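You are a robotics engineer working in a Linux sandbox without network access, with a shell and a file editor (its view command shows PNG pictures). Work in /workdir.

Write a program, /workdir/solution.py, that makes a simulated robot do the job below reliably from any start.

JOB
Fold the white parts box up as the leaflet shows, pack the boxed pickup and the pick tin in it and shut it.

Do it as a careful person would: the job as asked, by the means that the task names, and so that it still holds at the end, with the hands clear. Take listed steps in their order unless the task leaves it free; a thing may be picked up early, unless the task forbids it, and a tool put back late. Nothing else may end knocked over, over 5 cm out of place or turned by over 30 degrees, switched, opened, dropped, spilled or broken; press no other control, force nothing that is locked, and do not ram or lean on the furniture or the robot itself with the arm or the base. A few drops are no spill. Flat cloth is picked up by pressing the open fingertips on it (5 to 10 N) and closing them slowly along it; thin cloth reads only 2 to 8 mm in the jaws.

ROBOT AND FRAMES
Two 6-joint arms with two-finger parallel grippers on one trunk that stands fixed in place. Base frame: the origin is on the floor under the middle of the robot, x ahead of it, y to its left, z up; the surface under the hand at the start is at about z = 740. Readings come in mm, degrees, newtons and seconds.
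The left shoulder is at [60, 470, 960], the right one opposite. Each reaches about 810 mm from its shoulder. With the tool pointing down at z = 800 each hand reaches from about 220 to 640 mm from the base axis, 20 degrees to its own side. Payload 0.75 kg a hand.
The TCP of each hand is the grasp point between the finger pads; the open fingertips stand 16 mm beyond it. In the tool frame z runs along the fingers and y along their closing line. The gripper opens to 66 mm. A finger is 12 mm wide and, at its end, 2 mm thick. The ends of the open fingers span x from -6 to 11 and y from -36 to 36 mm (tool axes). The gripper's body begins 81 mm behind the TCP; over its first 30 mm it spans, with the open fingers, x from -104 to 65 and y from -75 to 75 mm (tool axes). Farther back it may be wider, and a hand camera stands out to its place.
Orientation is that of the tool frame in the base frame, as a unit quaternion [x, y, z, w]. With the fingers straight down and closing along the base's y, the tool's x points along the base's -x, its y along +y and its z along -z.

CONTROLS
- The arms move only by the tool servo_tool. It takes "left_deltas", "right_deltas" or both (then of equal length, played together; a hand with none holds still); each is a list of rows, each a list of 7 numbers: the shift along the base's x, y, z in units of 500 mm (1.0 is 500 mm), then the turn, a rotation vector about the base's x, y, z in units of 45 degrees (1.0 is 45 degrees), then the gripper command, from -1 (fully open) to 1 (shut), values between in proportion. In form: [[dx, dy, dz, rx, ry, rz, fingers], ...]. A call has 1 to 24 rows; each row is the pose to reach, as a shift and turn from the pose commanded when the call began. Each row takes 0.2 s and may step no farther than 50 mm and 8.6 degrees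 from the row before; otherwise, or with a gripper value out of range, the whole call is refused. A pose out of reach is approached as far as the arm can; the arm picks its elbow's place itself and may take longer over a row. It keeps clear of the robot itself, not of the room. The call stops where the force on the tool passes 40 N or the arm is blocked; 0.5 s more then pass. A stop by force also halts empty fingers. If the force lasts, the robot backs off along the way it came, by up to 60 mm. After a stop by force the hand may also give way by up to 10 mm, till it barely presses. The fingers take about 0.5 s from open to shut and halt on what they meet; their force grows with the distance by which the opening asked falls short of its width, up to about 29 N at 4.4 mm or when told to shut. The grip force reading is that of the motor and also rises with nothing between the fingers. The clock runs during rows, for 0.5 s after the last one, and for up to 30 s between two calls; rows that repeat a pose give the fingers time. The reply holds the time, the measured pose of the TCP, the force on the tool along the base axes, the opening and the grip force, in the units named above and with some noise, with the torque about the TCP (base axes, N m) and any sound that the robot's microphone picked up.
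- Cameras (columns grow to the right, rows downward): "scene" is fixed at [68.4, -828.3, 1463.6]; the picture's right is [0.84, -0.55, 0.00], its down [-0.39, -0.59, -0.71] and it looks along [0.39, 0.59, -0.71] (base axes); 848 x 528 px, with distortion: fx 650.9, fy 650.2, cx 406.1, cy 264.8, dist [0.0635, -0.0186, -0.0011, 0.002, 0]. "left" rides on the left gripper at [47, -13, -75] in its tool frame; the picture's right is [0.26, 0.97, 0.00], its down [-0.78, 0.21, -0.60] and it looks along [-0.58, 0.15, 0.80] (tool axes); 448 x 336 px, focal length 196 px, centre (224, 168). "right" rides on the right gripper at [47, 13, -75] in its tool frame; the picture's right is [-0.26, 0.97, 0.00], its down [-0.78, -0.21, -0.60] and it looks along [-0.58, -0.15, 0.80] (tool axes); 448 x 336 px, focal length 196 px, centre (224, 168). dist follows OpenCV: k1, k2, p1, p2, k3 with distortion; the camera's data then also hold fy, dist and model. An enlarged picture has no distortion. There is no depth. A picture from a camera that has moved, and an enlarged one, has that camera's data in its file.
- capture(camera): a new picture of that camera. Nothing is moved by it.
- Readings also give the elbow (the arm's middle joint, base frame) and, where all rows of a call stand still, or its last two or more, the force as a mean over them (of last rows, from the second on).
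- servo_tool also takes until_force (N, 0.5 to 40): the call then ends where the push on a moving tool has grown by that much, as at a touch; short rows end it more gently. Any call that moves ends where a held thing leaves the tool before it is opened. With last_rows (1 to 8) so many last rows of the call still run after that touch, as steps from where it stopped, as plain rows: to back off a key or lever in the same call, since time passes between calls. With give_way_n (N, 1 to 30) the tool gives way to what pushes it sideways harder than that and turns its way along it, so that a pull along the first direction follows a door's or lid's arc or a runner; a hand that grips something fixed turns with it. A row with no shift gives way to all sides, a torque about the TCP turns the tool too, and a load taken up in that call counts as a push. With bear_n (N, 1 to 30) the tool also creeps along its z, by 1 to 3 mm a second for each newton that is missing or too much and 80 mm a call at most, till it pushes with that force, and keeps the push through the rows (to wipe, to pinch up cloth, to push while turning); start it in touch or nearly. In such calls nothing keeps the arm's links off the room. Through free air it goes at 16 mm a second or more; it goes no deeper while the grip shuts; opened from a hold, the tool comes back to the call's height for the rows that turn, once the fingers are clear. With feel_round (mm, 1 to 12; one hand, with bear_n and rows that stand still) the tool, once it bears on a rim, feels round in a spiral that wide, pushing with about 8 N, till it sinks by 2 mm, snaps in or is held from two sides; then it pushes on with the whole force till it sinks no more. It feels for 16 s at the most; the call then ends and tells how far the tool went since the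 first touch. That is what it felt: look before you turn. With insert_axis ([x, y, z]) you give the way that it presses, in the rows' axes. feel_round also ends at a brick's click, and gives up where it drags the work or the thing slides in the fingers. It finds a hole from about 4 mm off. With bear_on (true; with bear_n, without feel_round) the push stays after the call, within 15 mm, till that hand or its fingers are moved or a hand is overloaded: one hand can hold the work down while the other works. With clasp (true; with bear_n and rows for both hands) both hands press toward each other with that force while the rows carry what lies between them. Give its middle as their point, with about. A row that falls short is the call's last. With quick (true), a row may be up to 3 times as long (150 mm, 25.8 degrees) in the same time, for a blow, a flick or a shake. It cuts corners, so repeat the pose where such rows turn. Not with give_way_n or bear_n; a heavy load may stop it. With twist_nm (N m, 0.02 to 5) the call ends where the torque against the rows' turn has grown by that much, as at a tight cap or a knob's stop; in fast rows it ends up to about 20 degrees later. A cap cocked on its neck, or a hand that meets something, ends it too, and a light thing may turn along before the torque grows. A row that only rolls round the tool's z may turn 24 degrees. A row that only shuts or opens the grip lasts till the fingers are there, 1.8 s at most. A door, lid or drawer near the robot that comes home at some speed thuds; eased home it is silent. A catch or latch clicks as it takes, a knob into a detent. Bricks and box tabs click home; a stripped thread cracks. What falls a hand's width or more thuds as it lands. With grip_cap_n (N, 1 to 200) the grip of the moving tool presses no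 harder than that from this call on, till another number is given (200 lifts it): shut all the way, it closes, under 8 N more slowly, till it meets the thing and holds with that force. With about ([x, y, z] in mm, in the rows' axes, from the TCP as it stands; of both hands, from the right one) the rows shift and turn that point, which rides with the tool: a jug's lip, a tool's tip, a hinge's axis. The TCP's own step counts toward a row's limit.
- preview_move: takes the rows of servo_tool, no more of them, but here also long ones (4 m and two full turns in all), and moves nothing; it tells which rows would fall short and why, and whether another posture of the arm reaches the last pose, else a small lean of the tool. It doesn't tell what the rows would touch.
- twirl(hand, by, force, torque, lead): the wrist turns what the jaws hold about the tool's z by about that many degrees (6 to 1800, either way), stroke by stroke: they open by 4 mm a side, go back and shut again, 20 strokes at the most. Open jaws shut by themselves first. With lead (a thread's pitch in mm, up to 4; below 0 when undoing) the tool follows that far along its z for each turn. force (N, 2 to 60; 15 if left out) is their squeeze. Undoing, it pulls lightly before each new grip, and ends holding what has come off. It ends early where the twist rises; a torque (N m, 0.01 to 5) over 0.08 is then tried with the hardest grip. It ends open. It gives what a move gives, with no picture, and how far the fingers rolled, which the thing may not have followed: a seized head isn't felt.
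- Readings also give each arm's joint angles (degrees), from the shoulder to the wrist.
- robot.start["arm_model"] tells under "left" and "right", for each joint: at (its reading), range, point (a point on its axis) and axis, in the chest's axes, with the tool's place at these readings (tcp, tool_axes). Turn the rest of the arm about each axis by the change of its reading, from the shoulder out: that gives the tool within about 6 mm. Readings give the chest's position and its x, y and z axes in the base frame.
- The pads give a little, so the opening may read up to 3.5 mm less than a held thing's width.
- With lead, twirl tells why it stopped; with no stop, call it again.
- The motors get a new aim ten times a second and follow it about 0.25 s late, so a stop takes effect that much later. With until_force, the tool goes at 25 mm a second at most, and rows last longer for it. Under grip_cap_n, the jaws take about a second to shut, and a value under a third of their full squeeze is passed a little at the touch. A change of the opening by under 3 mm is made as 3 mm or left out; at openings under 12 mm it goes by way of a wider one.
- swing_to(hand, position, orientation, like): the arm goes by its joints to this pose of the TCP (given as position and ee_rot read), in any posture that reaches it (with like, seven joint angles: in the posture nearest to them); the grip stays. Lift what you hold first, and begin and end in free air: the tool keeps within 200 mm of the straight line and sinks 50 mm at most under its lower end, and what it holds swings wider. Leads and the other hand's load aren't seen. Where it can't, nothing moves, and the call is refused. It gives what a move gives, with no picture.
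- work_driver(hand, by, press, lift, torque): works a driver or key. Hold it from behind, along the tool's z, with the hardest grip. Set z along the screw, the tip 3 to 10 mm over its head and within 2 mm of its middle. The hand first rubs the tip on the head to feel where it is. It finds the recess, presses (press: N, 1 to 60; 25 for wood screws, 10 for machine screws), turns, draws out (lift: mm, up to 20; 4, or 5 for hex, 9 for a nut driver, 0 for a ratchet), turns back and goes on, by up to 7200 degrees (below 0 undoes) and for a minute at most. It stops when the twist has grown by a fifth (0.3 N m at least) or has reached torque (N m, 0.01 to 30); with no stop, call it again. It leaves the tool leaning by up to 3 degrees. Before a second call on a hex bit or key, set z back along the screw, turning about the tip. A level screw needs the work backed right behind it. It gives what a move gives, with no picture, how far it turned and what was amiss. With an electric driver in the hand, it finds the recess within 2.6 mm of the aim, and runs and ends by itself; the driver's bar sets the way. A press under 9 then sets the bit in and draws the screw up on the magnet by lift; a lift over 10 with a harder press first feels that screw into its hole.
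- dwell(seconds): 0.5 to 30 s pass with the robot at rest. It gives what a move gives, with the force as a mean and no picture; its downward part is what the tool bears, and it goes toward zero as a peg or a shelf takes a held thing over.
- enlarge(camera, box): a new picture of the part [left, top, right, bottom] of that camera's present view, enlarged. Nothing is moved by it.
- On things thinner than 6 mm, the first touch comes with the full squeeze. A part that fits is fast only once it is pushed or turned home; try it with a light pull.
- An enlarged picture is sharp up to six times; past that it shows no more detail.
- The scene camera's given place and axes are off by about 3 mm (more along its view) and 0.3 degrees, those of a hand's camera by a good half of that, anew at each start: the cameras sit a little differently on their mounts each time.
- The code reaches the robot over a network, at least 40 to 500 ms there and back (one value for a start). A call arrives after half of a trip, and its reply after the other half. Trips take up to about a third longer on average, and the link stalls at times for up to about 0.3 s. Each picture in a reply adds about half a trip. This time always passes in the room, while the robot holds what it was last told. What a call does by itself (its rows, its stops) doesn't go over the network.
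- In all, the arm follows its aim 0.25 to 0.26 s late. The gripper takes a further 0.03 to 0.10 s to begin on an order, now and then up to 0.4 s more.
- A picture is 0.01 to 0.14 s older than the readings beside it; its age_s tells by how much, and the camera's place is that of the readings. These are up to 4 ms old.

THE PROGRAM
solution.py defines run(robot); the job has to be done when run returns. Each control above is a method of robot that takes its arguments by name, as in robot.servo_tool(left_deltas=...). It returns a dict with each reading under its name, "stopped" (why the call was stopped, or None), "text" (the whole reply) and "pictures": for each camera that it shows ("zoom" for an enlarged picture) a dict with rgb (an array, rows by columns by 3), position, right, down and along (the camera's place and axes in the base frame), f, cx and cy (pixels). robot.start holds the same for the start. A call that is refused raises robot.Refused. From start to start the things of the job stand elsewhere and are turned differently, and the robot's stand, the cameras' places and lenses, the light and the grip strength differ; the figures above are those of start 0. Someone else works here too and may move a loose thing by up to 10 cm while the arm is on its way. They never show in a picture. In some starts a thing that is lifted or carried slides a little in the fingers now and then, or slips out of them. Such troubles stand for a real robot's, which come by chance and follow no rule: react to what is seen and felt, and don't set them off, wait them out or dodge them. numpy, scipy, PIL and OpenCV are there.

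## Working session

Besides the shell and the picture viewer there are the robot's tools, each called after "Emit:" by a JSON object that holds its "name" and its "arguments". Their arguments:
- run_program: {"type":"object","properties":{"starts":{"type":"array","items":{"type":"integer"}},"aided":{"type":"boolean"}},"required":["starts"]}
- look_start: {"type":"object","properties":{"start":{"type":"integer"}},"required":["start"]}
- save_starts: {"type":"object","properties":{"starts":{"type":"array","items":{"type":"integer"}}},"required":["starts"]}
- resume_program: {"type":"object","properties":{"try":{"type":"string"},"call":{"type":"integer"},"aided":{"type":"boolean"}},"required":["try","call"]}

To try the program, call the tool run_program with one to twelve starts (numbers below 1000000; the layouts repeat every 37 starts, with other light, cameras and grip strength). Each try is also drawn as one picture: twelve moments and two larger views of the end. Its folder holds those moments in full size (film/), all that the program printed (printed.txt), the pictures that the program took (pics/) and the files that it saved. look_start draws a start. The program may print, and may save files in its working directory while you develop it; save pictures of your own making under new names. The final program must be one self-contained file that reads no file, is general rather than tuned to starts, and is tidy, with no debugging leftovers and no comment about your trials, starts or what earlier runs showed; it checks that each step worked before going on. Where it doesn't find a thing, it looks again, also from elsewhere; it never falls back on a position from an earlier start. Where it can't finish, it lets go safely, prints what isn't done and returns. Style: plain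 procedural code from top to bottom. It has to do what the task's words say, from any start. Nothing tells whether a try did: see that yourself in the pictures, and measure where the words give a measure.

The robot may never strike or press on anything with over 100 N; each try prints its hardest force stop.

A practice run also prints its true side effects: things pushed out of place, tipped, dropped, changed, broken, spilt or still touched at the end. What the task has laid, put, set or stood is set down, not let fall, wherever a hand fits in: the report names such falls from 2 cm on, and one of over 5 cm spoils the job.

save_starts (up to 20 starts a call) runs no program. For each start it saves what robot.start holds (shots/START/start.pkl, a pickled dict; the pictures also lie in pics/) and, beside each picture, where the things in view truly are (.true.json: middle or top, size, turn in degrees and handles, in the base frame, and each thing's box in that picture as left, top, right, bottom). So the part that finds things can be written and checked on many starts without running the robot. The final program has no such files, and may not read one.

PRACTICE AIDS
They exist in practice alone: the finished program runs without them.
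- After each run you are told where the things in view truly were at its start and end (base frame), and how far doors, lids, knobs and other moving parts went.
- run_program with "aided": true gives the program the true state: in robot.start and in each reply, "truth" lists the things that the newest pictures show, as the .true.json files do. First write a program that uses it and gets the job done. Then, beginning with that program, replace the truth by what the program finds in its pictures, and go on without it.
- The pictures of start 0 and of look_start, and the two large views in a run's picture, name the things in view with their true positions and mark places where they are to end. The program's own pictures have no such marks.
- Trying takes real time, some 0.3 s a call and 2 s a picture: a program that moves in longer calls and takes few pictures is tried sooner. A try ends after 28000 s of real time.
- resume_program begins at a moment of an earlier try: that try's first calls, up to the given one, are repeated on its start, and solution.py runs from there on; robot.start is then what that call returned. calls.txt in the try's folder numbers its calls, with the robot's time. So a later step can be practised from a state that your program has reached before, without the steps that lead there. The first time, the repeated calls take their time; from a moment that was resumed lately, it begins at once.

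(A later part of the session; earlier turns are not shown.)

```bash
cd /workdir && cp -r src bak/src_0300 && ls runs | tail -14 && for s in 37 43 17; do echo == $s; awk '/STEP shut/{f=1} f' runs/056_start$s/log.txt | cut -c1-210 | head -62; done
```

```text
054_start0
055_start0
056_start1
056_start16
056_start17
056_start18
056_start19
056_start3
056_start37
056_start39
056_start43
056_start46
056_start49
056_start51
== 37
STEP shut 0
  slide [392.7   6.8   0.3] [392. -55.   0.] {'right': 25}
  look152 r83/117  box=[395.5   6.2  -0.3] off=[-5.5 -0.8  0.7]
  look153 s395/423  box=[400.9 -43.   -0.9] off=[-3.1  0.   0.1]
  choose left margin 25 
  look154 l254/290  box=[401.4 -42.9  -1. ] off=[-2.6  0.1 -0. ]
    . l #796 tip=[-5.7 75.8 52.6] miss=[-5.7 -1.7 -1.9] F=[ 2 -4 16] w=65.8/0.0 | box=403,-39,-1 t0
  choose right margin 10 (1, 10)
  look155 r142/160  box=[398.8 -39.7  -1. ] off=[-4.2 -0.7 -0. ]
    . r #800 tip=[  -0.6 -295.5   14.3] miss=[-0.6 -0.3 -0.7] F=[0 0 2] w=35.6/0.0 | Sf=89
    . r #801 tip=[  -0.3 -293.4   13.6] miss=[-0.3  1.8 -1.3] F=[-2  1  5] w=2.3/11.6 | P=57
  look156 s172/186 r47/65 s330/351 r110/141 B=23~1(23) L=-1~1(-0) P=58~0(57) box=[400.2 -38.1  -0.8] off=[-2.8 -0.1  0.2]
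CHECKPOINT raised call 808
  choose right margin 25 (1, -10)
    . r #811 tip=[   0.3 -268.9   72.8] miss=[ 0.3 -1.1 -0.8] F=[ 2 -1 -1] w=0.0/8.6 | B=23
    . r #812 tip=[  -0.4 -206.7  138.6] miss=[-0.4 -0.3  0.9] F=[ 0 -1 -2] w=0.0/8.6 | B=47 L=4
    . r #813 tip=[   1.  -152.8  150.6] miss=[ 1.  -0.6  0. ] F=[-3 -3  1] w=11.3/0.1 | B=61 L=7
    . r #814 tip=[   0.8 -108.1  139. ] miss=[ 0.8 -0.4  0.4] F=[-3 -2  2] w=41.6/0.1 | B=76
    . r #815 tip=[  2.2 -77.6 112.8] miss=[ 2.2 -0.8  0. ] F=[-1 -3  2] w=65.5/0.0 | B=90
    . r #816 tip=[  5.5 -63.7  92.5] miss=[ 5.5 -5.2 -1.2] F=[-2 -4  3] w=65.3/0.0 | L=27
    . r #817 tip=[  5.1 -56.3  86.1] miss=[ 5.1 -2.8  0.9] F=[-1 -4  3] w=63.0/0.5 | L=40
    . r #818 tip=[  5.1 -49.8  78.6] miss=[ 5.1 -2.2 -0. ] F=[-2 -2  5] w=60.5/1.4 | L=54
  choose left margin 15 (-1, 0)
  look157 s113/139 l30/45 s158/258 l46/79 L=67~1(55) P=89~2(57) box=[399.9 -37.   -0.9] off=[-3.1 -0.   0.1] BAD
    . l #824 tip=[ 1.2 98.1 94.1] miss=[ 1.2  2.2 -0.1] F=[-3  4  1] w=34.3/0.2 | L=56 P=74 box=403,-37,-1 t0
    . l #825 tip=[ 3.9 71.3 83.8] miss=[3.9 1.3 0.4] F=[-2  6  3] w=34.0/0.1 | P=129
    . l #826 tip=[ 3.8 68.1 82.8] miss=[3.8 1.1 0.2] F=[-2  5  3] w=34.0/0.0 | L=59 P=134
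    . l #827 tip=[ 3.9 65.5 82.3] miss=[3.9 1.5 0.2] F=[-2  6  2] w=34.0/0.2 | P=139
    . l #828 tip=[ 2.6 66.1 81. ] miss=[ 2.6  0.7 -0.4] F=[2 1 0] w=29.9/0.1 | P=132
    . l #829 tip=[-0.4 66.  69.5] miss=[-0.4 -1.6 -0.4] F=[0 1 1] w=26.7/0.0 | B=88 L=61 P=127
    . l #830 tip=[-2.2 65.8 58.9] miss=[-2.2 -3.5 -1.2] F=[-1  1  2] w=20.7/0.1 | P=113
    . l #831 tip=[-0.9 53.4 70.8] miss=[-0.9  0.5 -3.5] F=[-3  4  2] w=32.2/0.0 | P=118
    . l #832 tip=[ 1.  55.6 68.6] miss=[ 1.   2.7 -5.7] F=[ 0  1 -2] w=65.5/0.1 | P=116
    . l #833 tip=[ 0.6 58.2 59.6] miss=[ 0.6  4.2 -5.3] F=[1 0 2] w=65.5/0.0 | B=86 L=64 P=113
    . l #834 tip=[-1.9 60.  45.4] miss=[ -1.9   5.6 -10. ] F=[-1  1  1] w=65.5/0.0 | 
  look158 s176/189 s186/285 B=89~1(44) L=82~2(33) P=87~2(76) box=[401.1 -33.1   0.2] off=[-2.9  0.9  0.2] BAD
FAILED the lid does not stay shut
STEP shut 1
  look159 s141/156 s390/459 B=49~2(44) L=26~2(33) P=80~2(76) box=[401.2 -33.1   0.3] off=[-2.8  0.9  0.3] BAD
  slide [401.2 -33.1   0.3] [392. -55.   0.] {'right': 25}
  look160 NOFIT r0/7 B=49~2(44) L=26~2(33) box=[401.2 -33.1   0.3] off=[-2.8  0.9  0.3]
  look161 s425/452  box=[401.3 -33.2   0.3] off=[-2.7  0.8  0.3]
  look162 s428/460  box=[401.3 -33.3   0.3] off=[-2.7  0.7  0.3]
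  slide [401.3 -33.3   0.3] [392. -55.   0.] {'right': 25}
  look163 NOFIT r0/8  box=[401.3 -33.3   0.3] off=[-2.7  0.7  0.3]
  look164 s432/453  box=[401.3 -33.3   0.3] off=[-2.7  0.7  0.3]
  look165 s427/460  box=[401.3 -33.3   0.3] off=[-2.7  0.7  0.3]
  slide [401.3 -33.3   0.3] [392. -55.   0.] {'right': 25}
  look166 NOFIT r0/9  box=[401.3 -33.3   0.3] off=[-2.7  0.7  0.3]
  look167 s433/453  box=[401.3 -33.3   0.3] off=[-2.7  0.7  0.3]
  look168 s430/460  box=[401.3 -33.3   0.3] off=[-2.7  0.7  0.3]
  slide [401.3 -33.3   0.3] [392. -55.   0.] {'right': 25}
  look169 NOFIT r0/8  box=[401.3 -33.3   0.3] off=[-2.7  0.7  0.3]
  look170 s431/452  box=[401.3 -33.2   0.3] off=[-2.7  0.8  0.3]
  look171 s432/460  box=[401.3 -33.3   0.3] off=[-2.7  0.7  0.3]
  slide [401.3 -33.3   0.3] [392. -55.   0.] {'right': 25}
  look172 NOFIT r0/9  box=[401.3 -33.3   0.3] off=[-2.7  0.7  0.3]
  look173 s430/453  box=[401.3 -33.3   0.3] off=[-2.7  0.7  0.3]
  look174 s429/460  box=[401.3 -33.3   0.3] off=[-2.7  0.7  0.3]
  slide [401.3 -33.3   0.3] [392. -55.   0.] {'right': 25}
  look175 NOFIT r0/9  box=[401.3 -33.3   0.3] off=[-2.7  0.7  0.3]
  look176 s431/453  box=[401.3 -33.3   0.3] off=[-2.7  0.7  0.3]
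== 43
STEP shut 0
  slide [387.8   5.    1.3] [392. -55.   0.] {'right': 25}
  look139 r81/124  box=[388.2   4.    1.4] off=[ 0.2 -5.  -0.6]
  look140 s429/503  box=[394.1 -40.8   1.4] off=[ 0.1 -4.8 -0.6]
  choose left margin 24 
  look141 l137/146  box=[394.  -40.3   1.3] off=[-0.  -4.3 -0.7]
    . l #720 tip=[-1.9 77.7 52.5] miss=[-1.9  0.2 -2. ] F=[ 0 -1 17] w=65.7/0.1 | box=394,-34,2 t0
  choose right margin 15 (1, 10)
  look142 r146/177  box=[391.8 -38.2   1.6] off=[-2.2 -4.2 -0.4]
    . r #724 tip=[  -1.1 -294.4   12.2] miss=[-1.1  0.8 -1.3] F=[-2 -1  2] w=35.8/0.1 | 
    . r #725 tip=[   1.3 -293.1   12.8] miss=[ 1.3  2.1 -0.7] F=[ 0 -1  2] w=2.2/12.1 | 
  look143 s145/219 r42/46 s312/411 r112/127 B=22~1(23) L=-0~1(-0) P=58~0(57) box=[394.3 -39.2   2.2] off=[-0.7 -4.2  0.2]
CHECKPOINT raised call 732
  choose right margin 23 (1, 0)
    . r #735 tip=[   1.3 -268.2   74.2] miss=[ 1.3 -0.1  1.3] F=[ 3 -1 -2] w=0.0/9.3 | Ebf=94 T=94 I=85 B=23 P=57
    . r #736 tip=[  -0.8 -206.5  140.2] miss=[-0.8 -0.1  2.5] F=[ 1  0 -2] w=0.0/9.3 | B=47 L=4
    . r #737 tip=[  -1.2 -150.5  156.8] miss=[-1.2  1.8  6.3] F=[-2 -2  0] w=10.5/0.1 | B=62 L=7
    . r #738 tip=[  -2.2 -105.9  143.8] miss=[-2.2  1.7  5.2] F=[-4 -2  1] w=42.0/0.1 | B=77
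    . r #739 tip=[ -2.  -75.  116.7] miss=[-2.   1.8  3.9] F=[-3 -3  2] w=65.8/0.0 | B=91
    . r #740 tip=[ -0.5 -58.7  99. ] miss=[-0.5 -0.2  5.3] F=[-2 -3  4] w=65.9/0.1 | L=28
    . r #741 tip=[ -0.5 -49.9  90.8] miss=[-0.5  3.6  5.7] F=[-2 -3  4] w=63.4/1.0 | L=42
    . r #742 tip=[  0.9 -47.7  83.1] miss=[ 0.9 -0.1  4.5] F=[-4 -6  5] w=60.8/1.7 | L=50
  choose left margin 15 (-1, 0)
  look144 s114/159 l52/56 s146/227 l66/124 L=71~1(50) P=81~3(57) box=[393.9 -35.3   2.5] off=[-0.1 -4.3 -0.5] BAD
    . l #748 tip=[ 1.1 98.5 81.6] miss=[ 1.1 -2.8 -0.8] F=[-2  3  1] w=33.9/0.1 | box=394,-30,3 t0
    . l #749 tip=[ 3.  74.9 65.4] miss=[ 3.   0.2 -4.5] F=[-4  6 -1] w=33.0/0.1 | L=47 P=93
    . l #750 tip=[ 3.5 70.5 65. ] miss=[ 3.5  0.1 -3.7] F=[-2  6  0] w=33.0/0.0 | P=99 box=396,-29,2 t0
    . l #751 tip=[ 4.1 64.8 65.1] miss=[ 4.1 -1.1 -3.3] F=[-4  6  0] w=33.0/0.1 | L=44 P=107
    . l #752 tip=[ 3.4 62.6 69.2] miss=[ 3.4 -5.1 -0.7] F=[ 5 -2 -3] w=26.6/0.0 | P=102
    . l #753 tip=[ 1.4 62.  62.9] miss=[ 1.4 -7.4  2.8] F=[1 1 2] w=23.5/0.1 | P=87
    . l #754 tip=[ 4.8 58.2 67.8] miss=[ 4.8  5.3 -6.5] F=[-5  8  2] w=31.1/0.0 | L=40 P=81 box=399,-25,1 t0
    . l #755 tip=[ 6.3 60.4 65.2] miss=[ 6.3  7.5 -9.1] F=[ 0  2 -3] w=65.4/0.0 | P=91
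    . l #756 tip=[ 6.5 61.  57.7] miss=[ 6.5  7.  -7.2] F=[1 1 2] w=65.7/0.1 | B=89 L=42 P=93
    . l #757 tip=[ 6.3 61.8 46.4] miss=[ 6.3  7.4 -9. ] F=[2 1 3] w=65.9/0.0 | B=87 L=47 P=95
  look145 s189/234 s179/332 B=88~1(41) L=63~1(24) P=87~1(61) box=[402.1 -33.8   0.3] off=[ 0.1 -4.8 -0.7] BAD
FAILED the lid does not stay shut
STEP shut 1
  look146 s163/201 s384/465 B=43~1(41) L=21~1(24) P=63~1(61) box=[402.2 -33.9   0.3] off=[ 0.2 -4.9 -0.7]
  slide [402.2 -33.9   0.3] [392. -55.   0.] {'right': 16}
  flight right [-8, 25]
  look147 NOFIT r7/167 B=43~1(2) L=21~1(120) Ebf=95~1(154) Wf=93~1(104) Ebn=96~1(135) Wn=98~1(117) box=[402.2 -33.9   0.3] off=[ 40.2 -35.9  -0.7]
  look148 NOFIT s87/370 B=43~1(2) L=21~2(120) Ebf=95~1(154) Wf=93~1(104) Ebn=96~1(135) Wn=98~1(117) box=[402.2 -33.9   0.3] off=[ 40.2 -35.9  -0.7]
FAILED the box is not where it was
STEP shut 2
  look149 NOFIT s105/304 B=43~1(23) L=21~2(68) P=63~1(61) box=[402.2 -33.9   0.3] off=[ 41.2 -34.9  -0.7]
  locate scene [(0.78, array([361.2,  -2.6,   0.8])), (0.78, array([361.2,  -2.6,   0.8])), (0.78, array([361.2,  -2.6,   0.8]))]
  look150 s254/306 s431/504 B=23~1(23) L=68~1(68) P=60~1(61) box=[361.3  -2.6   0.8] off=[ 0.3 -3.6 -0.2]
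  look151 s437/499  box=[361.6  -2.9   0.8] off=[ 0.6 -3.9 -0.2]
  slide [361.6  -2.9   0.8] [392. -55.   0.] {'right': 25}
  look152 NOFIT r12/13  box=[361.6  -2.9   0.8] off=[ 0.6 -3.9 -0.2]
  look153 s417/488  box=[361.6  -3.    0.8] off=[ 0.6 -4.  -0.2]
  look154 NOFIT s123/497  box=[392.  -55.    0.8] off=[ 31.  -56.   -0.2]
  locate scene [(0.82, array([361.3,  -2.7,   0.8])), (0.82, array([361.4,  -2.7,   0.8])), (0.82, array([361.3,  -2.7,   0.8]))]
  look155 s427/504  box=[361.4  -2.7   0.8] off=[ 0.4 -3.7 -0.2]
  look156 s431/500  box=[361.6  -3.    0.8] off=[ 0.6 -4.  -0.2]
  slide [361.6  -3.    0.8] [392. -55.   0.] {'right': 25}
  look157 NOFIT r15/15  box=[361.6  -3.    0.8] off=[ 0.6 -4.  -0.2]
  look158 s415/489  box=[361.6  -3.    0.8] off=[ 0.6 -4.  -0.2]
   STOP stopped in row 9 (right hand): the force on the tool passed its limit at 40 N (the readings are from after the stop); the commanded pose is now the measured one
  look159 NOFIT s125/497  box=[392.  -55.    0.8] off=[ 31.  -56.   -0.2]
  locate scene [(0.82, array([361.4,  -2.7,   0.8])), (0.82, array([361.3,  -2.7,   0.8])), (0.82, array([361.4,  -2.7,   0.8]))]
  look160 s430/504  box=[361.4  -2.7   0.8] off=[ 0.4 -3.7 -0.2]
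== 17
STEP shut 0
  slide [391.8   6.5  -1.9] [392. -55.   0.] {'right': 25}
  look122 r99/124 I=91~1(86) box=[391.3   6.   -1.9] off=[ 1.3  0.  -0.9]
  look123 s343/421  box=[392.9 -45.5  -2.1] off=[ 0.9 -0.5 -0.1]
  choose left margin 25 
  look124 l123/144 I=91~1(86) box=[392.7 -45.1  -1.9] off=[ 0.7 -0.1  0.1] BAD
    . l #686 tip=[-3.1 76.4 51.4] miss=[-3.1 -1.1 -3.1] F=[ 2 -2 15] w=65.8/0.1 | box=392,-41,-2 t0
  choose right margin 13 (1, 10)
  look125 r139/159 T=89~2(95) I=91~1(85) box=[392.1 -40.7  -2.4] off=[ 0.1  0.3 -0.4] BAD
    . r #691 tip=[  -1.1 -295.6   12.8] miss=[-1.1 -0.6 -1.1] F=[-7 -4  9] w=36.0/0.0 | 
    . r #692 tip=[  -0.3 -293.6   12.1] miss=[-0.3  1.5 -1.8] F=[-2  2  1] w=2.0/32.8 | P=59
  look126 s103/127 r60/65 s232/266 r121/126 T=90~2(95) I=91~1(84) B=20~1(19) L=8~1(9) P=56~1(56) box=[391.6 -40.7  -2.9] off=[ 1.6  0.3 -0.9] BAD
CHECKPOINT raised call 699
  choose right margin 25 (1, -10)
    . r #702 tip=[  -2.1 -265.2   81.1] miss=[-2.1 -1.8 -1.9] F=[ 0  0 -2] w=0.0/25.9 | B=19 L=9 P=56 box=390,-41,-2 t0
    . r #703 tip=[   1.1 -207.1  137.7] miss=[ 1.1 -0.7 -0. ] F=[ 0 -1 -2] w=0.0/25.4 | B=36 L=18
    . r #704 tip=[   1.2 -153.   151.2] miss=[ 1.2 -0.7  0.7] F=[-4 -2  2] w=11.3/0.1 | B=49 L=25
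    . r #705 tip=[   0.3 -107.7  139.5] miss=[ 0.3 -0.   0.9] F=[-3 -3  1] w=41.8/0.0 | B=64 L=27
    . r #706 tip=[ -0.2 -76.6 112.4] miss=[-0.2  0.2 -0.4] F=[-2 -3  2] w=65.8/0.0 | B=81
    . r #707 tip=[  0.2 -55.8  94.5] miss=[0.2 2.7 0.8] F=[-4 -3  5] w=66.1/0.1 | B=91 L=36
    . r #708 tip=[  0.3 -49.6  86. ] miss=[0.3 3.9 0.8] F=[-2 -3  4] w=63.5/1.8 | L=48
    . r #709 tip=[  1.7 -49.   77. ] miss=[ 1.7 -1.4 -1.6] F=[-5 -5  5] w=61.2/1.8 | L=58
  choose left margin 15 (-1, 0)
  look127 s29/32 l39/40 s24/36 l97/117 T=90~2(95) I=91~1(84) L=70~2(58) P=78~5(56) box=[395.8 -38.1  -2.3] off=[ 4.8 -0.1 -0.3] BAD
    . l #718 tip=[  5.4 108.3  81.2] miss=[ 5.4  6.9 -6.4] F=[-4  5  0] w=35.7/0.0 | L=56 P=70 box=392,-36,-3 t0
    . l #719 tip=[ 5.1 80.4 67.5] miss=[ 5.1  5.2 -5.6] F=[-3  5  1] w=35.7/0.0 | P=114
    . l #720 tip=[ 5.2 75.3 67. ] miss=[ 5.2  4.8 -4.6] F=[-3  6  0] w=35.7/0.0 | L=54 P=121
    . l #721 tip=[ 5.  68.5 67.4] miss=[ 5.   2.8 -3.6] F=[-3  5  1] w=32.5/0.0 | P=128
    . l #722 tip=[ 5.2 68.  67.8] miss=[ 5.2  0.4 -2.1] F=[1 0 3] w=27.3/0.1 | L=56 P=124
    . l #723 tip=[ 3.5 69.5 57.2] miss=[ 3.5  0.2 -3. ] F=[1 0 1] w=21.2/0.1 | P=110
    . l #724 tip=[ 5.7 60.  68. ] miss=[ 5.7  7.1 -6.3] F=[-3  3  0] w=32.2/0.1 | P=114
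    . l #725 tip=[ 6.  60.4 66.7] miss=[ 6.   7.5 -7.6] F=[-2  2  0] w=65.8/0.0 | B=89 L=58 P=117
    . l #726 tip=[ 5.9 62.  56.6] miss=[ 5.9  8.  -8.3] F=[1 0 2] w=65.8/0.1 | B=86 L=63 P=114
    . l #727 tip=[ 4.2 63.7 43.9] miss=[  4.2   9.3 -11.5] F=[-2  2  3] w=65.8/0.1 | L=65
  look128 s95/149 s135/190 L=89~1(32) box=[393.6 -32.   -2.5] off=[ 0.6 -0.  -0.5]
CHECKPOINT shut call 735
```

```bash
cd /workdir && for s in 39 18 19 3; do echo == $s; awk '/CHECKPOINT raised/{f=1} f' runs/056_start$s/log.txt | cut -c1-190 | sed 's/ miss=[^]]*]//; s/w=[0-9.]*\/[0-9.]* //' | head -27; done; for s in 46 49 51 1 16; do echo == $s; awk '/STEP shut/{f=1} f' runs/056_start$s/log.txt | grep -E "look.*L=|STOP|force" | cut -c1-200; done
```

```text
== 39
CHECKPOINT raised call 759
  choose right margin 25 (1, -10)
    . r #762 tip=[  -0.8 -266.7   77.2] F=[0 0 1] | B=24 P=58
    . r #763 tip=[  -0.8 -206.8  139.1] F=[ 0 -1 -2] | B=47 L=4
    . r #764 tip=[  -0.1 -153.8  151.2] F=[-2 -3  2] | B=61 L=7
    . r #765 tip=[  -1.2 -108.9  141.2] F=[-3 -2  1] | B=76
    . r #766 tip=[ -0.8 -77.6 114.8] F=[-3 -2  2] | B=90
    . r #767 tip=[  3.9 -64.   96. ] F=[-3 -4  3] | L=26
    . r #768 tip=[  3.9 -55.5  88.9] F=[-1 -3  4] | L=40
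    . r #769 tip=[  3.4 -50.4  81.8] F=[-1 -3  4] | L=52
  choose left margin 15 (-1, 0)
  look145 s59/72 l46/46 s173/205 l45/46 T=89~2(95) I=91~2(84) L=52~1(53) P=64~2(58) box=[396.2 -37.3   1.2] off=[5.2 1.7 0.2] BAD
    . l #775 tip=[  1.8  80.7 149.7] F=[-3  4  0] | box=391,-39,1 t0
    . l #776 tip=[  0.9  63.2 122.1] F=[-2  3  2] | P=85
    . l #777 tip=[  0.9  58.5 117.2] F=[-2  4  1] | L=54 P=97
    . l #778 tip=[  2.1  52.1 114.9] F=[-3  6  2] | P=110
    . l #779 tip=[  0.3  56.  100.4] F=[1 2 3] | B=89 L=62
    . l #780 tip=[ 1.1 59.9 82.4] F=[0 1 2] | L=71 P=115
    . l #781 tip=[ 1.4 62.  69.7] F=[-1  2  2] | Ebf=92 Ebn=92 B=86 L=79 P=113
   STOP stopped in row 3 (left hand): the held thing left the tool; the commanded pose is now the measured one
    . l #783 tip=[-2.5 65.6 61.7] F=[ 3 -3 -2] | Ebf=90 Ebn=90 B=90 P=126 box=389,-37,2 t0
    . l #784 tip=[ 7.  62.9 68. ] F=[-4  3  4] | B=88 L=87 P=91 box=394,-24,1 t0
    . l #785 tip=[12.3 61.3 74.6] F=[0 0 0] | L=89 P=90 box=395,-7,1 t0
    . l #786 tip=[11.2 69.2 52.5] F=[ 0 -1  3] | L=93 P=87
    . l #787 tip=[11.4 68.2 50. ] F=[-2  4 13] | L=95 P=85
  look146 NOFIT s51/155 L=93~2(95) Ebn=94~1(90) box=[396.2 -37.3   1.2] off=[ -7.8 -37.3   0.2]
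FAILED the lid does not stay shut
== 18
CHECKPOINT raised call 720
  choose right margin 23 (1, 0)
    . r #723 tip=[  -1.5 -261.1   77.5] F=[ 1  0 -1] | B=7 L=25 P=54 box=396,-41,2 t0
    . r #724 tip=[   5.  -204.2  140.2] F=[ 0  0 -4] | B=19 L=40
    . r #725 tip=[   6.9 -147.7  154.4] F=[-3 -1  0] | B=26 L=57
    . r #726 tip=[   5.7 -103.1  138.9] F=[-2 -2  2] | B=30 L=74
    . r #727 tip=[ 16.2 -82.7 119.4] F=[ -5 -11  13] | Ebf=119 Ebn=110 F=90 B=35 L=80 box=400,-38,4 t0
    . r #728 tip=[ 14.3 -66.7  91.5] F=[ -2 -10   6] | Ebf=163 Ebn=153 B=20 L=119 Wf=106 Wn=116 box=401,-32,6 t0
    . r #729 tip=[ 18.5 -66.9  84.2] F=[ -5 -16  14] | Ebf=166 Ebn=161 B=16 L=127 Wn=113 box=402,-30,7 t0
    . r #730 tip=[ 25.  -68.2  75.5] F=[ -3 -15  11] | Ebf=162 Ebn=158 B=6 Wn=110 box=404,-27,9 t0
  choose left margin 14 (-1, 0)
  look139 s40/49 l11/67 s89/193 l11/96 I=89~2(85) B=91~1(6) L=44~2(121) P=-4~2(54) Ebf=93~0(157) Wf=90~1(105) Ebn=94~1(153) Wn=95~0(109) box=[390.2 -38.    3.5] off=[ -3.8 -43.    0.5] BAD
    . l #736 tip=[ -0.4  30.  199.3] F=[-3  4  0] | Ebf=157 Ebn=153 F=90 T=94 L=121 box=394,6,3 t0
    . l #737 tip=[  0.6  59.  162.4] F=[ 3 -4 -2] | 
    . l #738 tip=[ -1.2  56.  147. ] F=[0 0 2] | 
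    . l #739 tip=[ -2.3  40.4 138. ] F=[-1  2  1] | 
    . l #740 tip=[ -3.1  57.  102.7] F=[ 0 -2  1] | Wn=108 P=68
    . l #741 tip=[-3.2 63.3 82.8] F=[-3  2  3] | Ebf=163 Ebn=160 B=9 L=123 Wf=104 P=90
    . l #742 tip=[-2.4 65.2 73.1] F=[2 0 3] | Ebf=166 Ebn=163 L=126 Wn=106 P=99
    . l #743 tip=[-0.8 67.2 63.7] F=[1 0 3] | B=11 P=103
    . l #744 tip=[-1.  55.4 72.4] F=[-4  4  1] | Ebf=159 Ebn=155 L=117 P=63 box=394,8,3 t0
    . l #745 tip=[-0.  56.2 71. ] F=[-1  0 -2] | B=8
    . l #746 tip=[-0.  55.2 68.7] F=[ 0 -1 10] | 
    . l #747 tip=[ 0.8 52.1 66. ] F=[-1  1 18] | 
  look140 s67/124 s88/171 T=90~2(95) L=86~1(74) P=87~2(62) box=[397.4 -33.3   3.4] off=[  2.4 -42.3   0.4] BAD
CHECKPOINT shut call 754
== 19
CHECKPOINT raised call 776
  choose right margin 25 (1, -10)
    . r #779 tip=[   0.7 -263.4   88.3] F=[ 3  0 -2] | Ebn=88 T=95 I=85 B=23 L=5 P=52
    . r #780 tip=[   1.3 -204.9  142.1] F=[ 1  0 -2] | B=44 L=10
    . r #781 tip=[   0.1 -150.2  155.6] F=[-1 -2  1] | B=59 L=13
    . r #782 tip=[  -1.3 -104.1  142.5] F=[-1 -3  1] | B=74 L=15
    . r #783 tip=[ -0.4 -73.7 116.7] F=[-2 -3  1] | B=89
    . r #784 tip=[  2.3 -57.7  98. ] F=[-2 -3  3] | Ebn=92 B=91 L=32
    . r #785 tip=[  1.9 -50.7  90.4] F=[ 0 -2  4] | L=44
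    . r #786 tip=[  3.1 -49.5  80.5] F=[-3 -5  5] | L=54
  choose left margin 12 (-1, 0)
  look146 s47/55 l57/59 s97/140 l60/166 T=89~1(95) I=91~1(84) L=50~2(54) P=25~4(52) box=[386.9 -35.5   0.2] off=[-5.1  5.5  0.2] BAD
    . l #792 tip=[  2.4  58.4 181.9] F=[-4  2  0] | box=392,-40,0 t0
    . l #793 tip=[ -1.3  63.5 141.1] F=[-1  0  2] | 
    . l #794 tip=[ -1.   58.3 130.6] F=[-5  6  2] | P=84
    . l #795 tip=[  3.9  49.8 123.2] F=[-3  7  2] | P=115
    . l #796 tip=[  0.7  56.9 101.7] F=[1 2 3] | B=88 L=62 P=112
    . l #797 tip=[ 1.1 60.6 83.3] F=[0 2 4] | B=86 L=71
    . l #798 tip=[ 1.1 63.3 70.6] F=[0 2 3] | Ebf=90 Ebn=90 L=78 P=115
   STOP stopped in row 3 (left hand): the held thing left the tool; the commanded pose is now the measured one
    . l #800 tip=[-1.3 66.7 62.8] F=[ 4 -4 -2] | B=89 L=81 P=120
    . l #801 tip=[ 0.2 58.2 67.8] F=[-4  3  2] | B=87 L=87 P=91 box=391,-36,0 t0
    . l #802 tip=[ 2.1 60.  65.8] F=[-1  1 -1] | 
    . l #803 tip=[ 2.1 62.1 54.2] F=[ 1 -1  2] | L=93 P=87
    . l #804 tip=[ 2.1 61.9 48.9] F=[-1  2 11] | L=95 P=85
  look147 s95/128 s175/227 L=68~2(95) Ebf=94~1(90) box=[385.8 -30.5   0.6] off=[-6.2  4.5  0.6]
FAILED the lid does not stay shut
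== 3
CHECKPOINT raised call 742
  choose right margin 22 (1, 0)
    . r #745 tip=[  -1.7 -261.2   84.8] F=[ 1 -1 -1] | Ebn=88 B=22 L=7 P=51
    . r #746 tip=[  -0.4 -206.3  138.9] F=[ 1 -1 -4] | B=40 L=12
    . r #747 tip=[  -0.4 -150.5  150.6] F=[-2 -1  1] | B=55 L=17
    . r #748 tip=[  -1.  -107.1  138.5] F=[-2 -2  1] | B=69 L=19 box=407,-48,-1 t0
    . r #749 tip=[ -1.6 -76.1 111.4] F=[-3 -3  3] | B=85
    . r #750 tip=[ -0.5 -57.9  94. ] F=[-2 -3  4] | Ebn=92 B=91 L=33
    . r #751 tip=[ -0.7 -51.4  85.7] F=[-2 -2  4] | L=46
    . r #752 tip=[ -0.3 -48.4  77.6] F=[-2 -4  5] | L=56
  choose left margin 11 (-1, 0)
  look140 s39/46 l21/51 s150/202 l43/98 T=90~2(95) I=90~2(84) L=66~2(57) P=77~1(50) box=[410.5 -44.3  -0.3] off=[3.5 2.7 0.7] BAD
    . l #758 tip=[  0.5  99.6 100.8] F=[-3  4  2] | P=58
    . l #759 tip=[ 4.5 78.3 83.4] F=[-3  7  3] | L=59 P=121
    . l #760 tip=[ 4.7 71.9 83.2] F=[-3  7  2] | P=136
    . l #761 tip=[ 4.7 67.7 82.3] F=[-3  7  2] | P=142
    . l #762 tip=[ 3.6 67.2 81.8] F=[1 1 1] | P=137
    . l #763 tip=[ 0.7 67.6 70.1] F=[0 1 2] | B=88 L=62 P=129
    . l #764 tip=[-1.1 66.6 61. ] F=[1 1 2] | P=121
    . l #765 tip=[-1.2 56.6 70.5] F=[-5  4  3] | 
    . l #766 tip=[ 2.2 59.  69.4] F=[-1  3 -1] | P=115 box=409,-47,-1 t0
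    . l #767 tip=[ 1.  61.  59.3] F=[1 0 2] | B=86 L=65 P=113
    . l #768 tip=[-0.4 62.9 46.3] F=[0 1 3] | 
  look141 s126/126 s102/182 L=65~2(33) P=87~1(77) box=[412.7 -40.3  -0.1] off=[ 3.7  2.7 -0.1] BAD
FAILED the lid does not stay shut
STEP shut 1
  look142 s51/52 s327/380 B=58~3(44) L=17~4(33) P=78~1(77) box=[412.7 -40.3  -0.1] off=[ 3.7  2.7 -0.1] BAD
== 46
  look126 s184/225 r92/101 s335/382 r163/186 T=89~1(95) I=91~1(84) B=19~1(19) L=8~1(10) P=56~1(55) box=[396.3 -32.4  -1. ] off=[8.3 2.6 0. ] BAD
  look127 s65/74 l55/64 s182/206 l55/67 T=89~1(95) I=91~1(84) L=50~1(50) P=64~2(55) box=[396.4 -30.1  -1. ] off=[ 9.4  2.9 -0. ] BAD
   STOP stopped in row 2 (left hand): the held thing left the tool; the commanded pose is now the measured one
   STOP stopped in row 2 (left hand): the held thing left the tool; the commanded pose is now the measured one
  look128 s115/154 s232/268 L=96~1(95) box=[395.  -28.2  -0.2] off=[ 9.   2.8 -0.2]
== 49
  look140 s176/185 r74/81 s327/339 r151/165 T=89~1(95) I=91~1(84) B=14~1(14) L=13~1(14) P=56~1(56) box=[393.2 -37.7  -2.8] off=[ 4.2 -4.7 -0.8] BAD
  look141 s34/42 l44/44 s119/130 l44/44 T=89~1(95) I=91~1(84) L=54~2(54) P=60~2(56) box=[393.3 -36.8  -2.7] off=[ 4.3 -4.8 -0.7] BAD
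  look142 s109/127 s232/249 L=96~1(95) box=[391.3 -32.7  -1.3] off=[ 4.3 -4.7 -0.3]
== 51
  look139 s66/93 r71/81 s190/225 r148/164 B=25~1(24) L=-0~1(1) P=49~1(49) box=[395.5 -41.2   0.1] off=[-1.5 -2.2 -0.9]
  look140 s39/63 l31/49 s101/125 l28/47 L=58~1(58) P=49~1(48) Ebn=88~1(92) box=[395.5 -41.5  -0. ] off=[-0.5 -2.5 -1. ]
  look141 s119/129 s173/180 L=96~1(95) box=[393.7 -38.6   0.9] off=[-1.3 -2.6 -0.1]
== 1
  look150 s201/239 r51/66 s365/423 r128/148 T=89~2(94) I=91~2(85) B=19~1(17) L=8~1(11) P=57~1(57) Ebn=93~0(88) box=[394.  -34.9   1.2] off=[-9.  -2.9 -0.8] BAD
  look151 s101/119 l44/48 s221/240 l44/56 T=90~2(95) I=90~2(84) L=55~1(56) P=56~2(57) box=[393.9 -33.8   1.3] off=[-9.1 -2.8 -0.7] BAD
  look152 s186/200 s263/281 L=96~0(95) box=[394.3 -31.5   1.9] off=[-8.7 -2.5 -0.1]
== 16
  look204 s182/200 r69/82 s355/386 r133/166 B=26~1(26) L=0~1(-0) P=49~1(49) box=[397.5 -43.    1.8] off=[ 2.5  6.  -0.2]
  look205 s72/76 l39/45 s199/218 l39/44 I=92~1(88) L=54~1(54) P=49~1(49) box=[397.4 -40.    1.9] off=[ 2.4  6.  -0.1]
  look206 s168/194 s297/326 L=96~0(95) Ebf=95~1(90) box=[397.1 -35.4   1.9] off=[ 2.1  5.6 -0.1] BAD
```

```bash
cd /workdir && for s in 37 39 16; do echo == $s; grep -n -E "carry|took|^set|see (pickup|tin)|STOP|glide miss|FAILED|STEP" runs/056_start$s/log.txt | awk '/STEP raise_sides/{f=1} /STEP shut/{f=0} f' | grep -v "see " | cut -c1-200 | head -40; done
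```

```text
== 37
27:STEP raise_sides 0
30:  carry tin (23.0, 12, array([435.7,  -1.1, 100. , 740. ]), array([540., 212.,  90., 740.]))
33:took tin l #49 tip=[ -6.2 263.   14.9] miss=[ 2.2 -2.8  1.6] F=[-6  5  1] w=48.1/19.0 | box=440,-264,-1 t0
34:set l #53 tip=[ 93.6 478.8  11.7] miss=[-1.6  0.9 -0.6] F=[ 2 -2  5] w=48.1/18.7 | 
36:  carry pickup (np.float64(14.0), 0, array([419.3, 114.5, 284.2, 740. ]), array([420., 236.,   0., 740.]))
39:took pickup l #66 tip=[-26.6 381.1  12.6] miss=[-0.9  0.8  0.1] F=[-5  4  2] w=44.4/19.1 | 
40:set l #70 tip=[-23.  494.1  21.6] miss=[ 2.1 -6.3 10.1] F=[-3 -1 21] w=44.4/18.3 | 
41:  carry: it comes down on something
42:set l #73 tip=[-24.7 380.1  12.5] miss=[ 1.  -0.2  1. ] F=[0 1 8] w=44.4/18.8 | 
45:  carry pickup (np.float64(14.0), 0, array([418.7, 112.9, -74.8, 740. ]), array([420., 236.,   0., 740.]))
48:took pickup l #86 tip=[-25.7 379.5  11.9] miss=[ 0.6  1.  -0.6] F=[-4  3  1] w=44.4/18.6 | 
49:set l #90 tip=[-22.5 492.2  21.1] miss=[ 2.4 -8.2  9.6] F=[-2 -1 18] w=44.4/18.1 | 
50:  carry: it comes down on something
51:set l #93 tip=[-24.8 376.8  15.6] miss=[ 1.5 -1.8  4.1] F=[ 1  0 12] w=44.4/18.6 | 
54:  carry pickup (np.float64(17.0), 0, array([418.7, 108.9, 285.3, 740. ]), array([420., 236.,   0., 740.]))
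57:took pickup l #106 tip=[-25.9 376.1  10.6] miss=[ 0.1  1.4 -1.9] F=[ 3 -3  5] w=44.4/18.8 | 
58:set l #110 tip=[-22.5 492.5  19.6] miss=[ 2.3 -7.9  8.1] F=[-2  0 16] w=44.4/18.4 | 
59:  carry: it comes down on something
60:set l #113 tip=[-24.1 375.5  10.9] miss=[ 1.9  0.9 -0.6] F=[-3  1  5] w=44.4/18.7 | 
63:  carry pickup (np.float64(17.0), 0, array([419.1, 108.1, 285.5, 740. ]), array([420., 236.,   0., 740.]))
66:took pickup l #126 tip=[-26.5 374.   11.7] miss=[-0.9  0.  -0.8] F=[0 1 4] w=44.4/18.5 | 
67:set l #130 tip=[-22.3 495.2  20.7] miss=[ 2.4 -5.2  9.2] F=[-5  0 20] w=44.4/18.8 | 
68:  carry: it comes down on something
69:set l #133 tip=[-25.7 373.6  12.4] miss=[-0.2 -0.4  0.9] F=[2 0 4] w=44.4/18.6 | 
72:  carry pickup (np.float64(18.199999809265137), 0, array([417.2, 108. , -74.5, 740. ]), array([420., 236.,   0., 740.]))
75:took pickup l #146 tip=[-27.  373.3  12.4] miss=[ 0.3 -0.3 -0.1] F=[ 3 -3 -2] w=44.4/18.3 | 
76:set l #150 tip=[-22.8 494.3  19.4] miss=[ 1.9 -6.1  7.9] F=[-2 -1 17] w=44.4/18.2 | 
152:   glide miss 5.1
170:STEP turn_ears_in 0
235:STEP close_front 0
285:   STOP stopped in row 3 (left hand): the held thing left the tool; the commanded pose is now the measured one
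288:   STOP stopped in row 5 (left hand): the held thing left the tool; the commanded pose is now the measured one
290:   STOP stopped in row 5 (left hand): the held thing left the tool; the commanded pose is now the measured one
307:STEP raise_wings_and_flap 0
404:STEP pack 0
410:  carry pickup (np.float64(14.0), 0, array([422.6, 222.3, 357.8, 740. ]), array([357.2,  -1.9,  90.4, 743. ]))
413:took pickup l #746 tip=[ 30.9 214.8  12.2] miss=[-0.8 -1.3 -0.3] F=[ 0  0 -1] w=46.2/18.6 | P=60 box=396,6,0 t0
415:set l #751 tip=[-33.3  -9.   15.2] miss=[ 2.7 -1.   0.7] F=[-2  3  2] w=46.2/18.8 | 
419:  carry tin (23.0, 12, array([537.7, 212. , 240. , 740. ]), array([433.3,  -1.3,  90.4, 743. ]))
422:took tin l #768 tip=[145.5 203.9  12.5] miss=[ 0.   0.1 -0.9] F=[-1  1  0] w=48.3/19.0 | 
== 39
26:STEP raise_sides 0
29:  carry tin (26.0, 0, array([317.6,  99.6, 320. , 740. ]), array([330., 236.,   0., 740.]))
32:took tin l #49 tip=[-195.4  232.3   11.4] miss=[-0.5  1.6 -1.1] F=[-3  3  3] w=48.1/16.9 | box=472,-159,-9 t0
33:set l #53 tip=[-205.3  369.6   12.2] miss=[1.  1.5 0.7] F=[0 0 5] w=48.1/17.8 | 
106:   STOP stopped in row 3 (right hand): the force on the tool passed its limit at 41 N (the readings are from after the stop); the commanded pose is now the measured one
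121:   glide miss 8.4
132:STEP turn_ears_in 0
135:   glide miss 6.1
178:   glide miss 5.1
185:   glide miss 5.2
207:STEP close_front 0
259:   STOP stopped in row 5 (left hand): the held thing left the tool; the commanded pose is now the measured one
281:STEP raise_wings_and_flap 0
284:   glide miss 9.0
330:   STOP stopped in row 9 (right hand): the force on the tool passed its limit at 40 N (the readings are from after the stop); the commanded pose is now the measured one
335:   glide miss 5.9
360:STEP pack 0
367:  carry pickup (np.float64(20.204612550713264), 12, array([599.9, 164.9, 169.8, 740. ]), array([585., 261.,  90., 740.]))
368:   glide miss 9.2
371:took pickup l #647 tip=[205.4 155.9  12.7] miss=[-0.5 -0.9 -0.7] F=[-4  2  1] w=44.2/18.8 | P=61 box=389,1,1 t0
372:set l #653 tip=[199.1 254.3  21.7] miss=[3.5 0.5 9.4] F=[-1  1 15] w=44.2/18.7 | 
373:  carry: it comes down on something
374:set l #658 tip=[209.8 155.2  20.8] miss=[ 3.9 -1.6  8.5] F=[ 2 -2 14] w=44.2/18.5 | 
375:FAILED it comes down on something
376:STEP pack 1
377:   STOP stopped in row 1 (left hand): the force on the tool changed by as much as was asked; the commanded pose now lies on the row's line, as far along as the tool got
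381:  carry pickup (20.0, 24, array([605.7, 162.4, 169.8, 740. ]), array([585., 261.,  90., 740.]))
384:took pickup l #674 tip=[212.8 152.3  14.9] miss=[ 1.5 -2.1  0.8] F=[-3  2  1] w=44.5/19.1 | 
385:set l #680 tip=[195.9 253.3  15.4] miss=[ 0.4 -0.6  2.3] F=[-8  2 10] w=44.2/19.1 | 
386:   glide miss 6.3
389:  carry pickup (26.0, 0, array([586.8, 263.6, -90.1, 740. ]), array([357.9,  -4.8,  91. , 743. ]))
392:took pickup l #695 tip=[201.  255.7  14.1] miss=[ 1.6 -0.   1.6] F=[-7  2  1] w=44.2/19.2 | 
394:set l #701 tip=[-34.6  -8.3  18.5] miss=[ 1.4 -0.3  4. ] F=[ 4 -4 10] w=44.2/18.7 | 
398:  carry tin (np.float64(25.78142571498148), 0, array([335.5, 242.7, 300. , 740. ]), array([433.3,  30.3, 181. , 743. ]))
401:took tin l #718 tip=[-57.5 239.3  11.8] miss=[-1.1  1.7 -0.7] F=[-3  3  2] w=48.4/19.6 | 
403:set l #724 tip=[38.7 25.8 14.9] miss=[-1.3 -0.2  0.4] F=[ 2 -4  4] w=48.4/19.2 | 
== 16
25:STEP raise_sides 0
28:  carry tin (26.0, 0, array([496.2, 169.8, 300. , 740. ]), array([495., 212.,  90., 740.]))
31:took tin l #48 tip=[ 52.4 393.4  11.5] miss=[-1.1  0.6 -1. ] F=[-5  1  2] w=48.4/19.4 | box=352,-209,-13 t0
32:set l #53 tip=[ 49.1 437.1  11.5] miss=[2.  0.3 0. ] F=[1 0 4] w=48.4/19.6 | 
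34:  carry pickup (26.0, 0, array([463.9,  76.1, -19.9, 740. ]), array([435., 261.,  90., 740.]))
37:took pickup l #66 tip=[ 41.1 294.7   9.7] miss=[-2.1 -0.8 -2.8] F=[0 0 0] w=44.2/19.0 | 
38:   STOP stopped in row 7 (left hand): the arm was blocked; the commanded pose is now the measured one
39:set l #71 tip=[-26.9 452.   20.3] miss=[0. 0. 0.] F=[ 1 -1  0] w=45.9/23.5 | 
40:  carry: it comes down on something
41:set l #75 tip=[ 42.8 298.4   8.6] miss=[-0.4  3.  -2.9] F=[1 0 2] w=45.4/21.5 | 
44:  carry pickup (26.0, 0, array([461.1,  79.8, -22.9, 740. ]), array([435., 261.,  90., 740.]))
47:took pickup l #88 tip=[ 39.8 298.2  12.4] miss=[-0.1 -0.3 -0.1] F=[ 6 -3 -2] w=44.2/19.8 | 
48:   STOP stopped in row 10 (left hand): the arm was blocked; the commanded pose is now the measured one
49:set l #93 tip=[-24.  453.8  17.9] miss=[0. 0. 0.] F=[-1  1  2] w=45.1/21.0 | 
50:set l #97 tip=[ 39.3 298.8  10.4] miss=[-0.6  0.4 -1.1] F=[2 0 3] w=44.9/21.3 | 
53:  carry pickup (26.0, 0, array([454.6,  82.5, 335.3, 740. ]), array([435., 261.,  90., 740.]))
56:took pickup l #110 tip=[ 33.3 299.6  12.5] miss=[ 0.3  0.1 -0. ] F=[-6  3  0] w=44.2/18.4 | 
57:   STOP stopped in row 7 (left hand): the arm was blocked; the commanded pose is now the measured one
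58:set l #115 tip=[-26.4 448.6  20.2] miss=[0. 0. 0.] F=[-3  1  3] w=45.4/22.0 | 
59:  carry: it comes down on something
60:set l #119 tip=[ 34.8 298.8  13.7] miss=[ 1.9 -0.8  2.2] F=[1 0 2] w=45.0/21.3 | 
63:  carry pickup (26.0, 0, array([453.3,  81.6, 332.8, 740. ]), array([435., 261.,  90., 740.]))
66:took pickup l #132 tip=[ 33.3 298.5  12.7] miss=[ 0.9 -0.3  0.2] F=[-3  2  1] w=44.2/18.9 | 
67:   STOP stopped in row 7 (left hand): the arm was blocked; the commanded pose is now the measured one
68:set l #137 tip=[-27.9 450.1  20.4] miss=[0. 0. 0.] F=[-2  2  4] w=45.4/21.6 | 
69:  carry: it comes down on something
70:set l #141 tip=[ 30.3 300.2  11.2] miss=[-2.1  1.5 -0.3] F=[1 0 5] w=45.0/20.8 | 
73:  carry pickup (np.float64(23.0), 0, array([447.5,  84.7, 330.2, 740. ]), array([435., 261.,  90., 740.]))
76:took pickup l #154 tip=[ 27.1 300.   11.9] miss=[ 0.7 -0.6 -0.6] F=[-5  4  1] w=44.2/19.4 | 
77:   STOP stopped in row 8 (left hand): the arm was blocked; the commanded pose is now the measured one
78:set l #159 tip=[-25.3 450.5  20.5] miss=[0. 0. 0.] F=[-2  1  2] w=45.6/22.6 | 
79:  carry: it comes down on something
80:set l #163 tip=[ 28.7 300.3  12.2] miss=[ 2.3 -0.3  0.7] F=[0 0 3] w=45.0/20.9 | 
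83:  carry pickup (np.float64(23.0), 0, array([447.1,  84.4, 328.4, 740. ]), array([435., 261.,  90., 740.]))
86:took pickup l #176 tip=[ 28.  300.2  12.6] miss=[ 2.  -0.1  0.1] F=[-5  3  0] w=44.2/18.9 | 
87:   STOP stopped in row 7 (left hand): the arm was blocked; the commanded pose is now the measured one
88:set l #181 tip=[-26.4 450.3  21. ] miss=[0. 0. 0.] F=[-2  1  3] w=45.9/23.5 | 
89:  carry: it comes down on something
90:set l #185 tip=[ 26.1 300.5  12. ] miss=[0.1 0.2 0.5] F=[1 0 3] w=45.1/21.3 | 
93:  carry pickup (np.float64(17.0), 0, array([444.2,  85.8, 325. , 740. ]), array([435., 261.,  90., 740.]))
```

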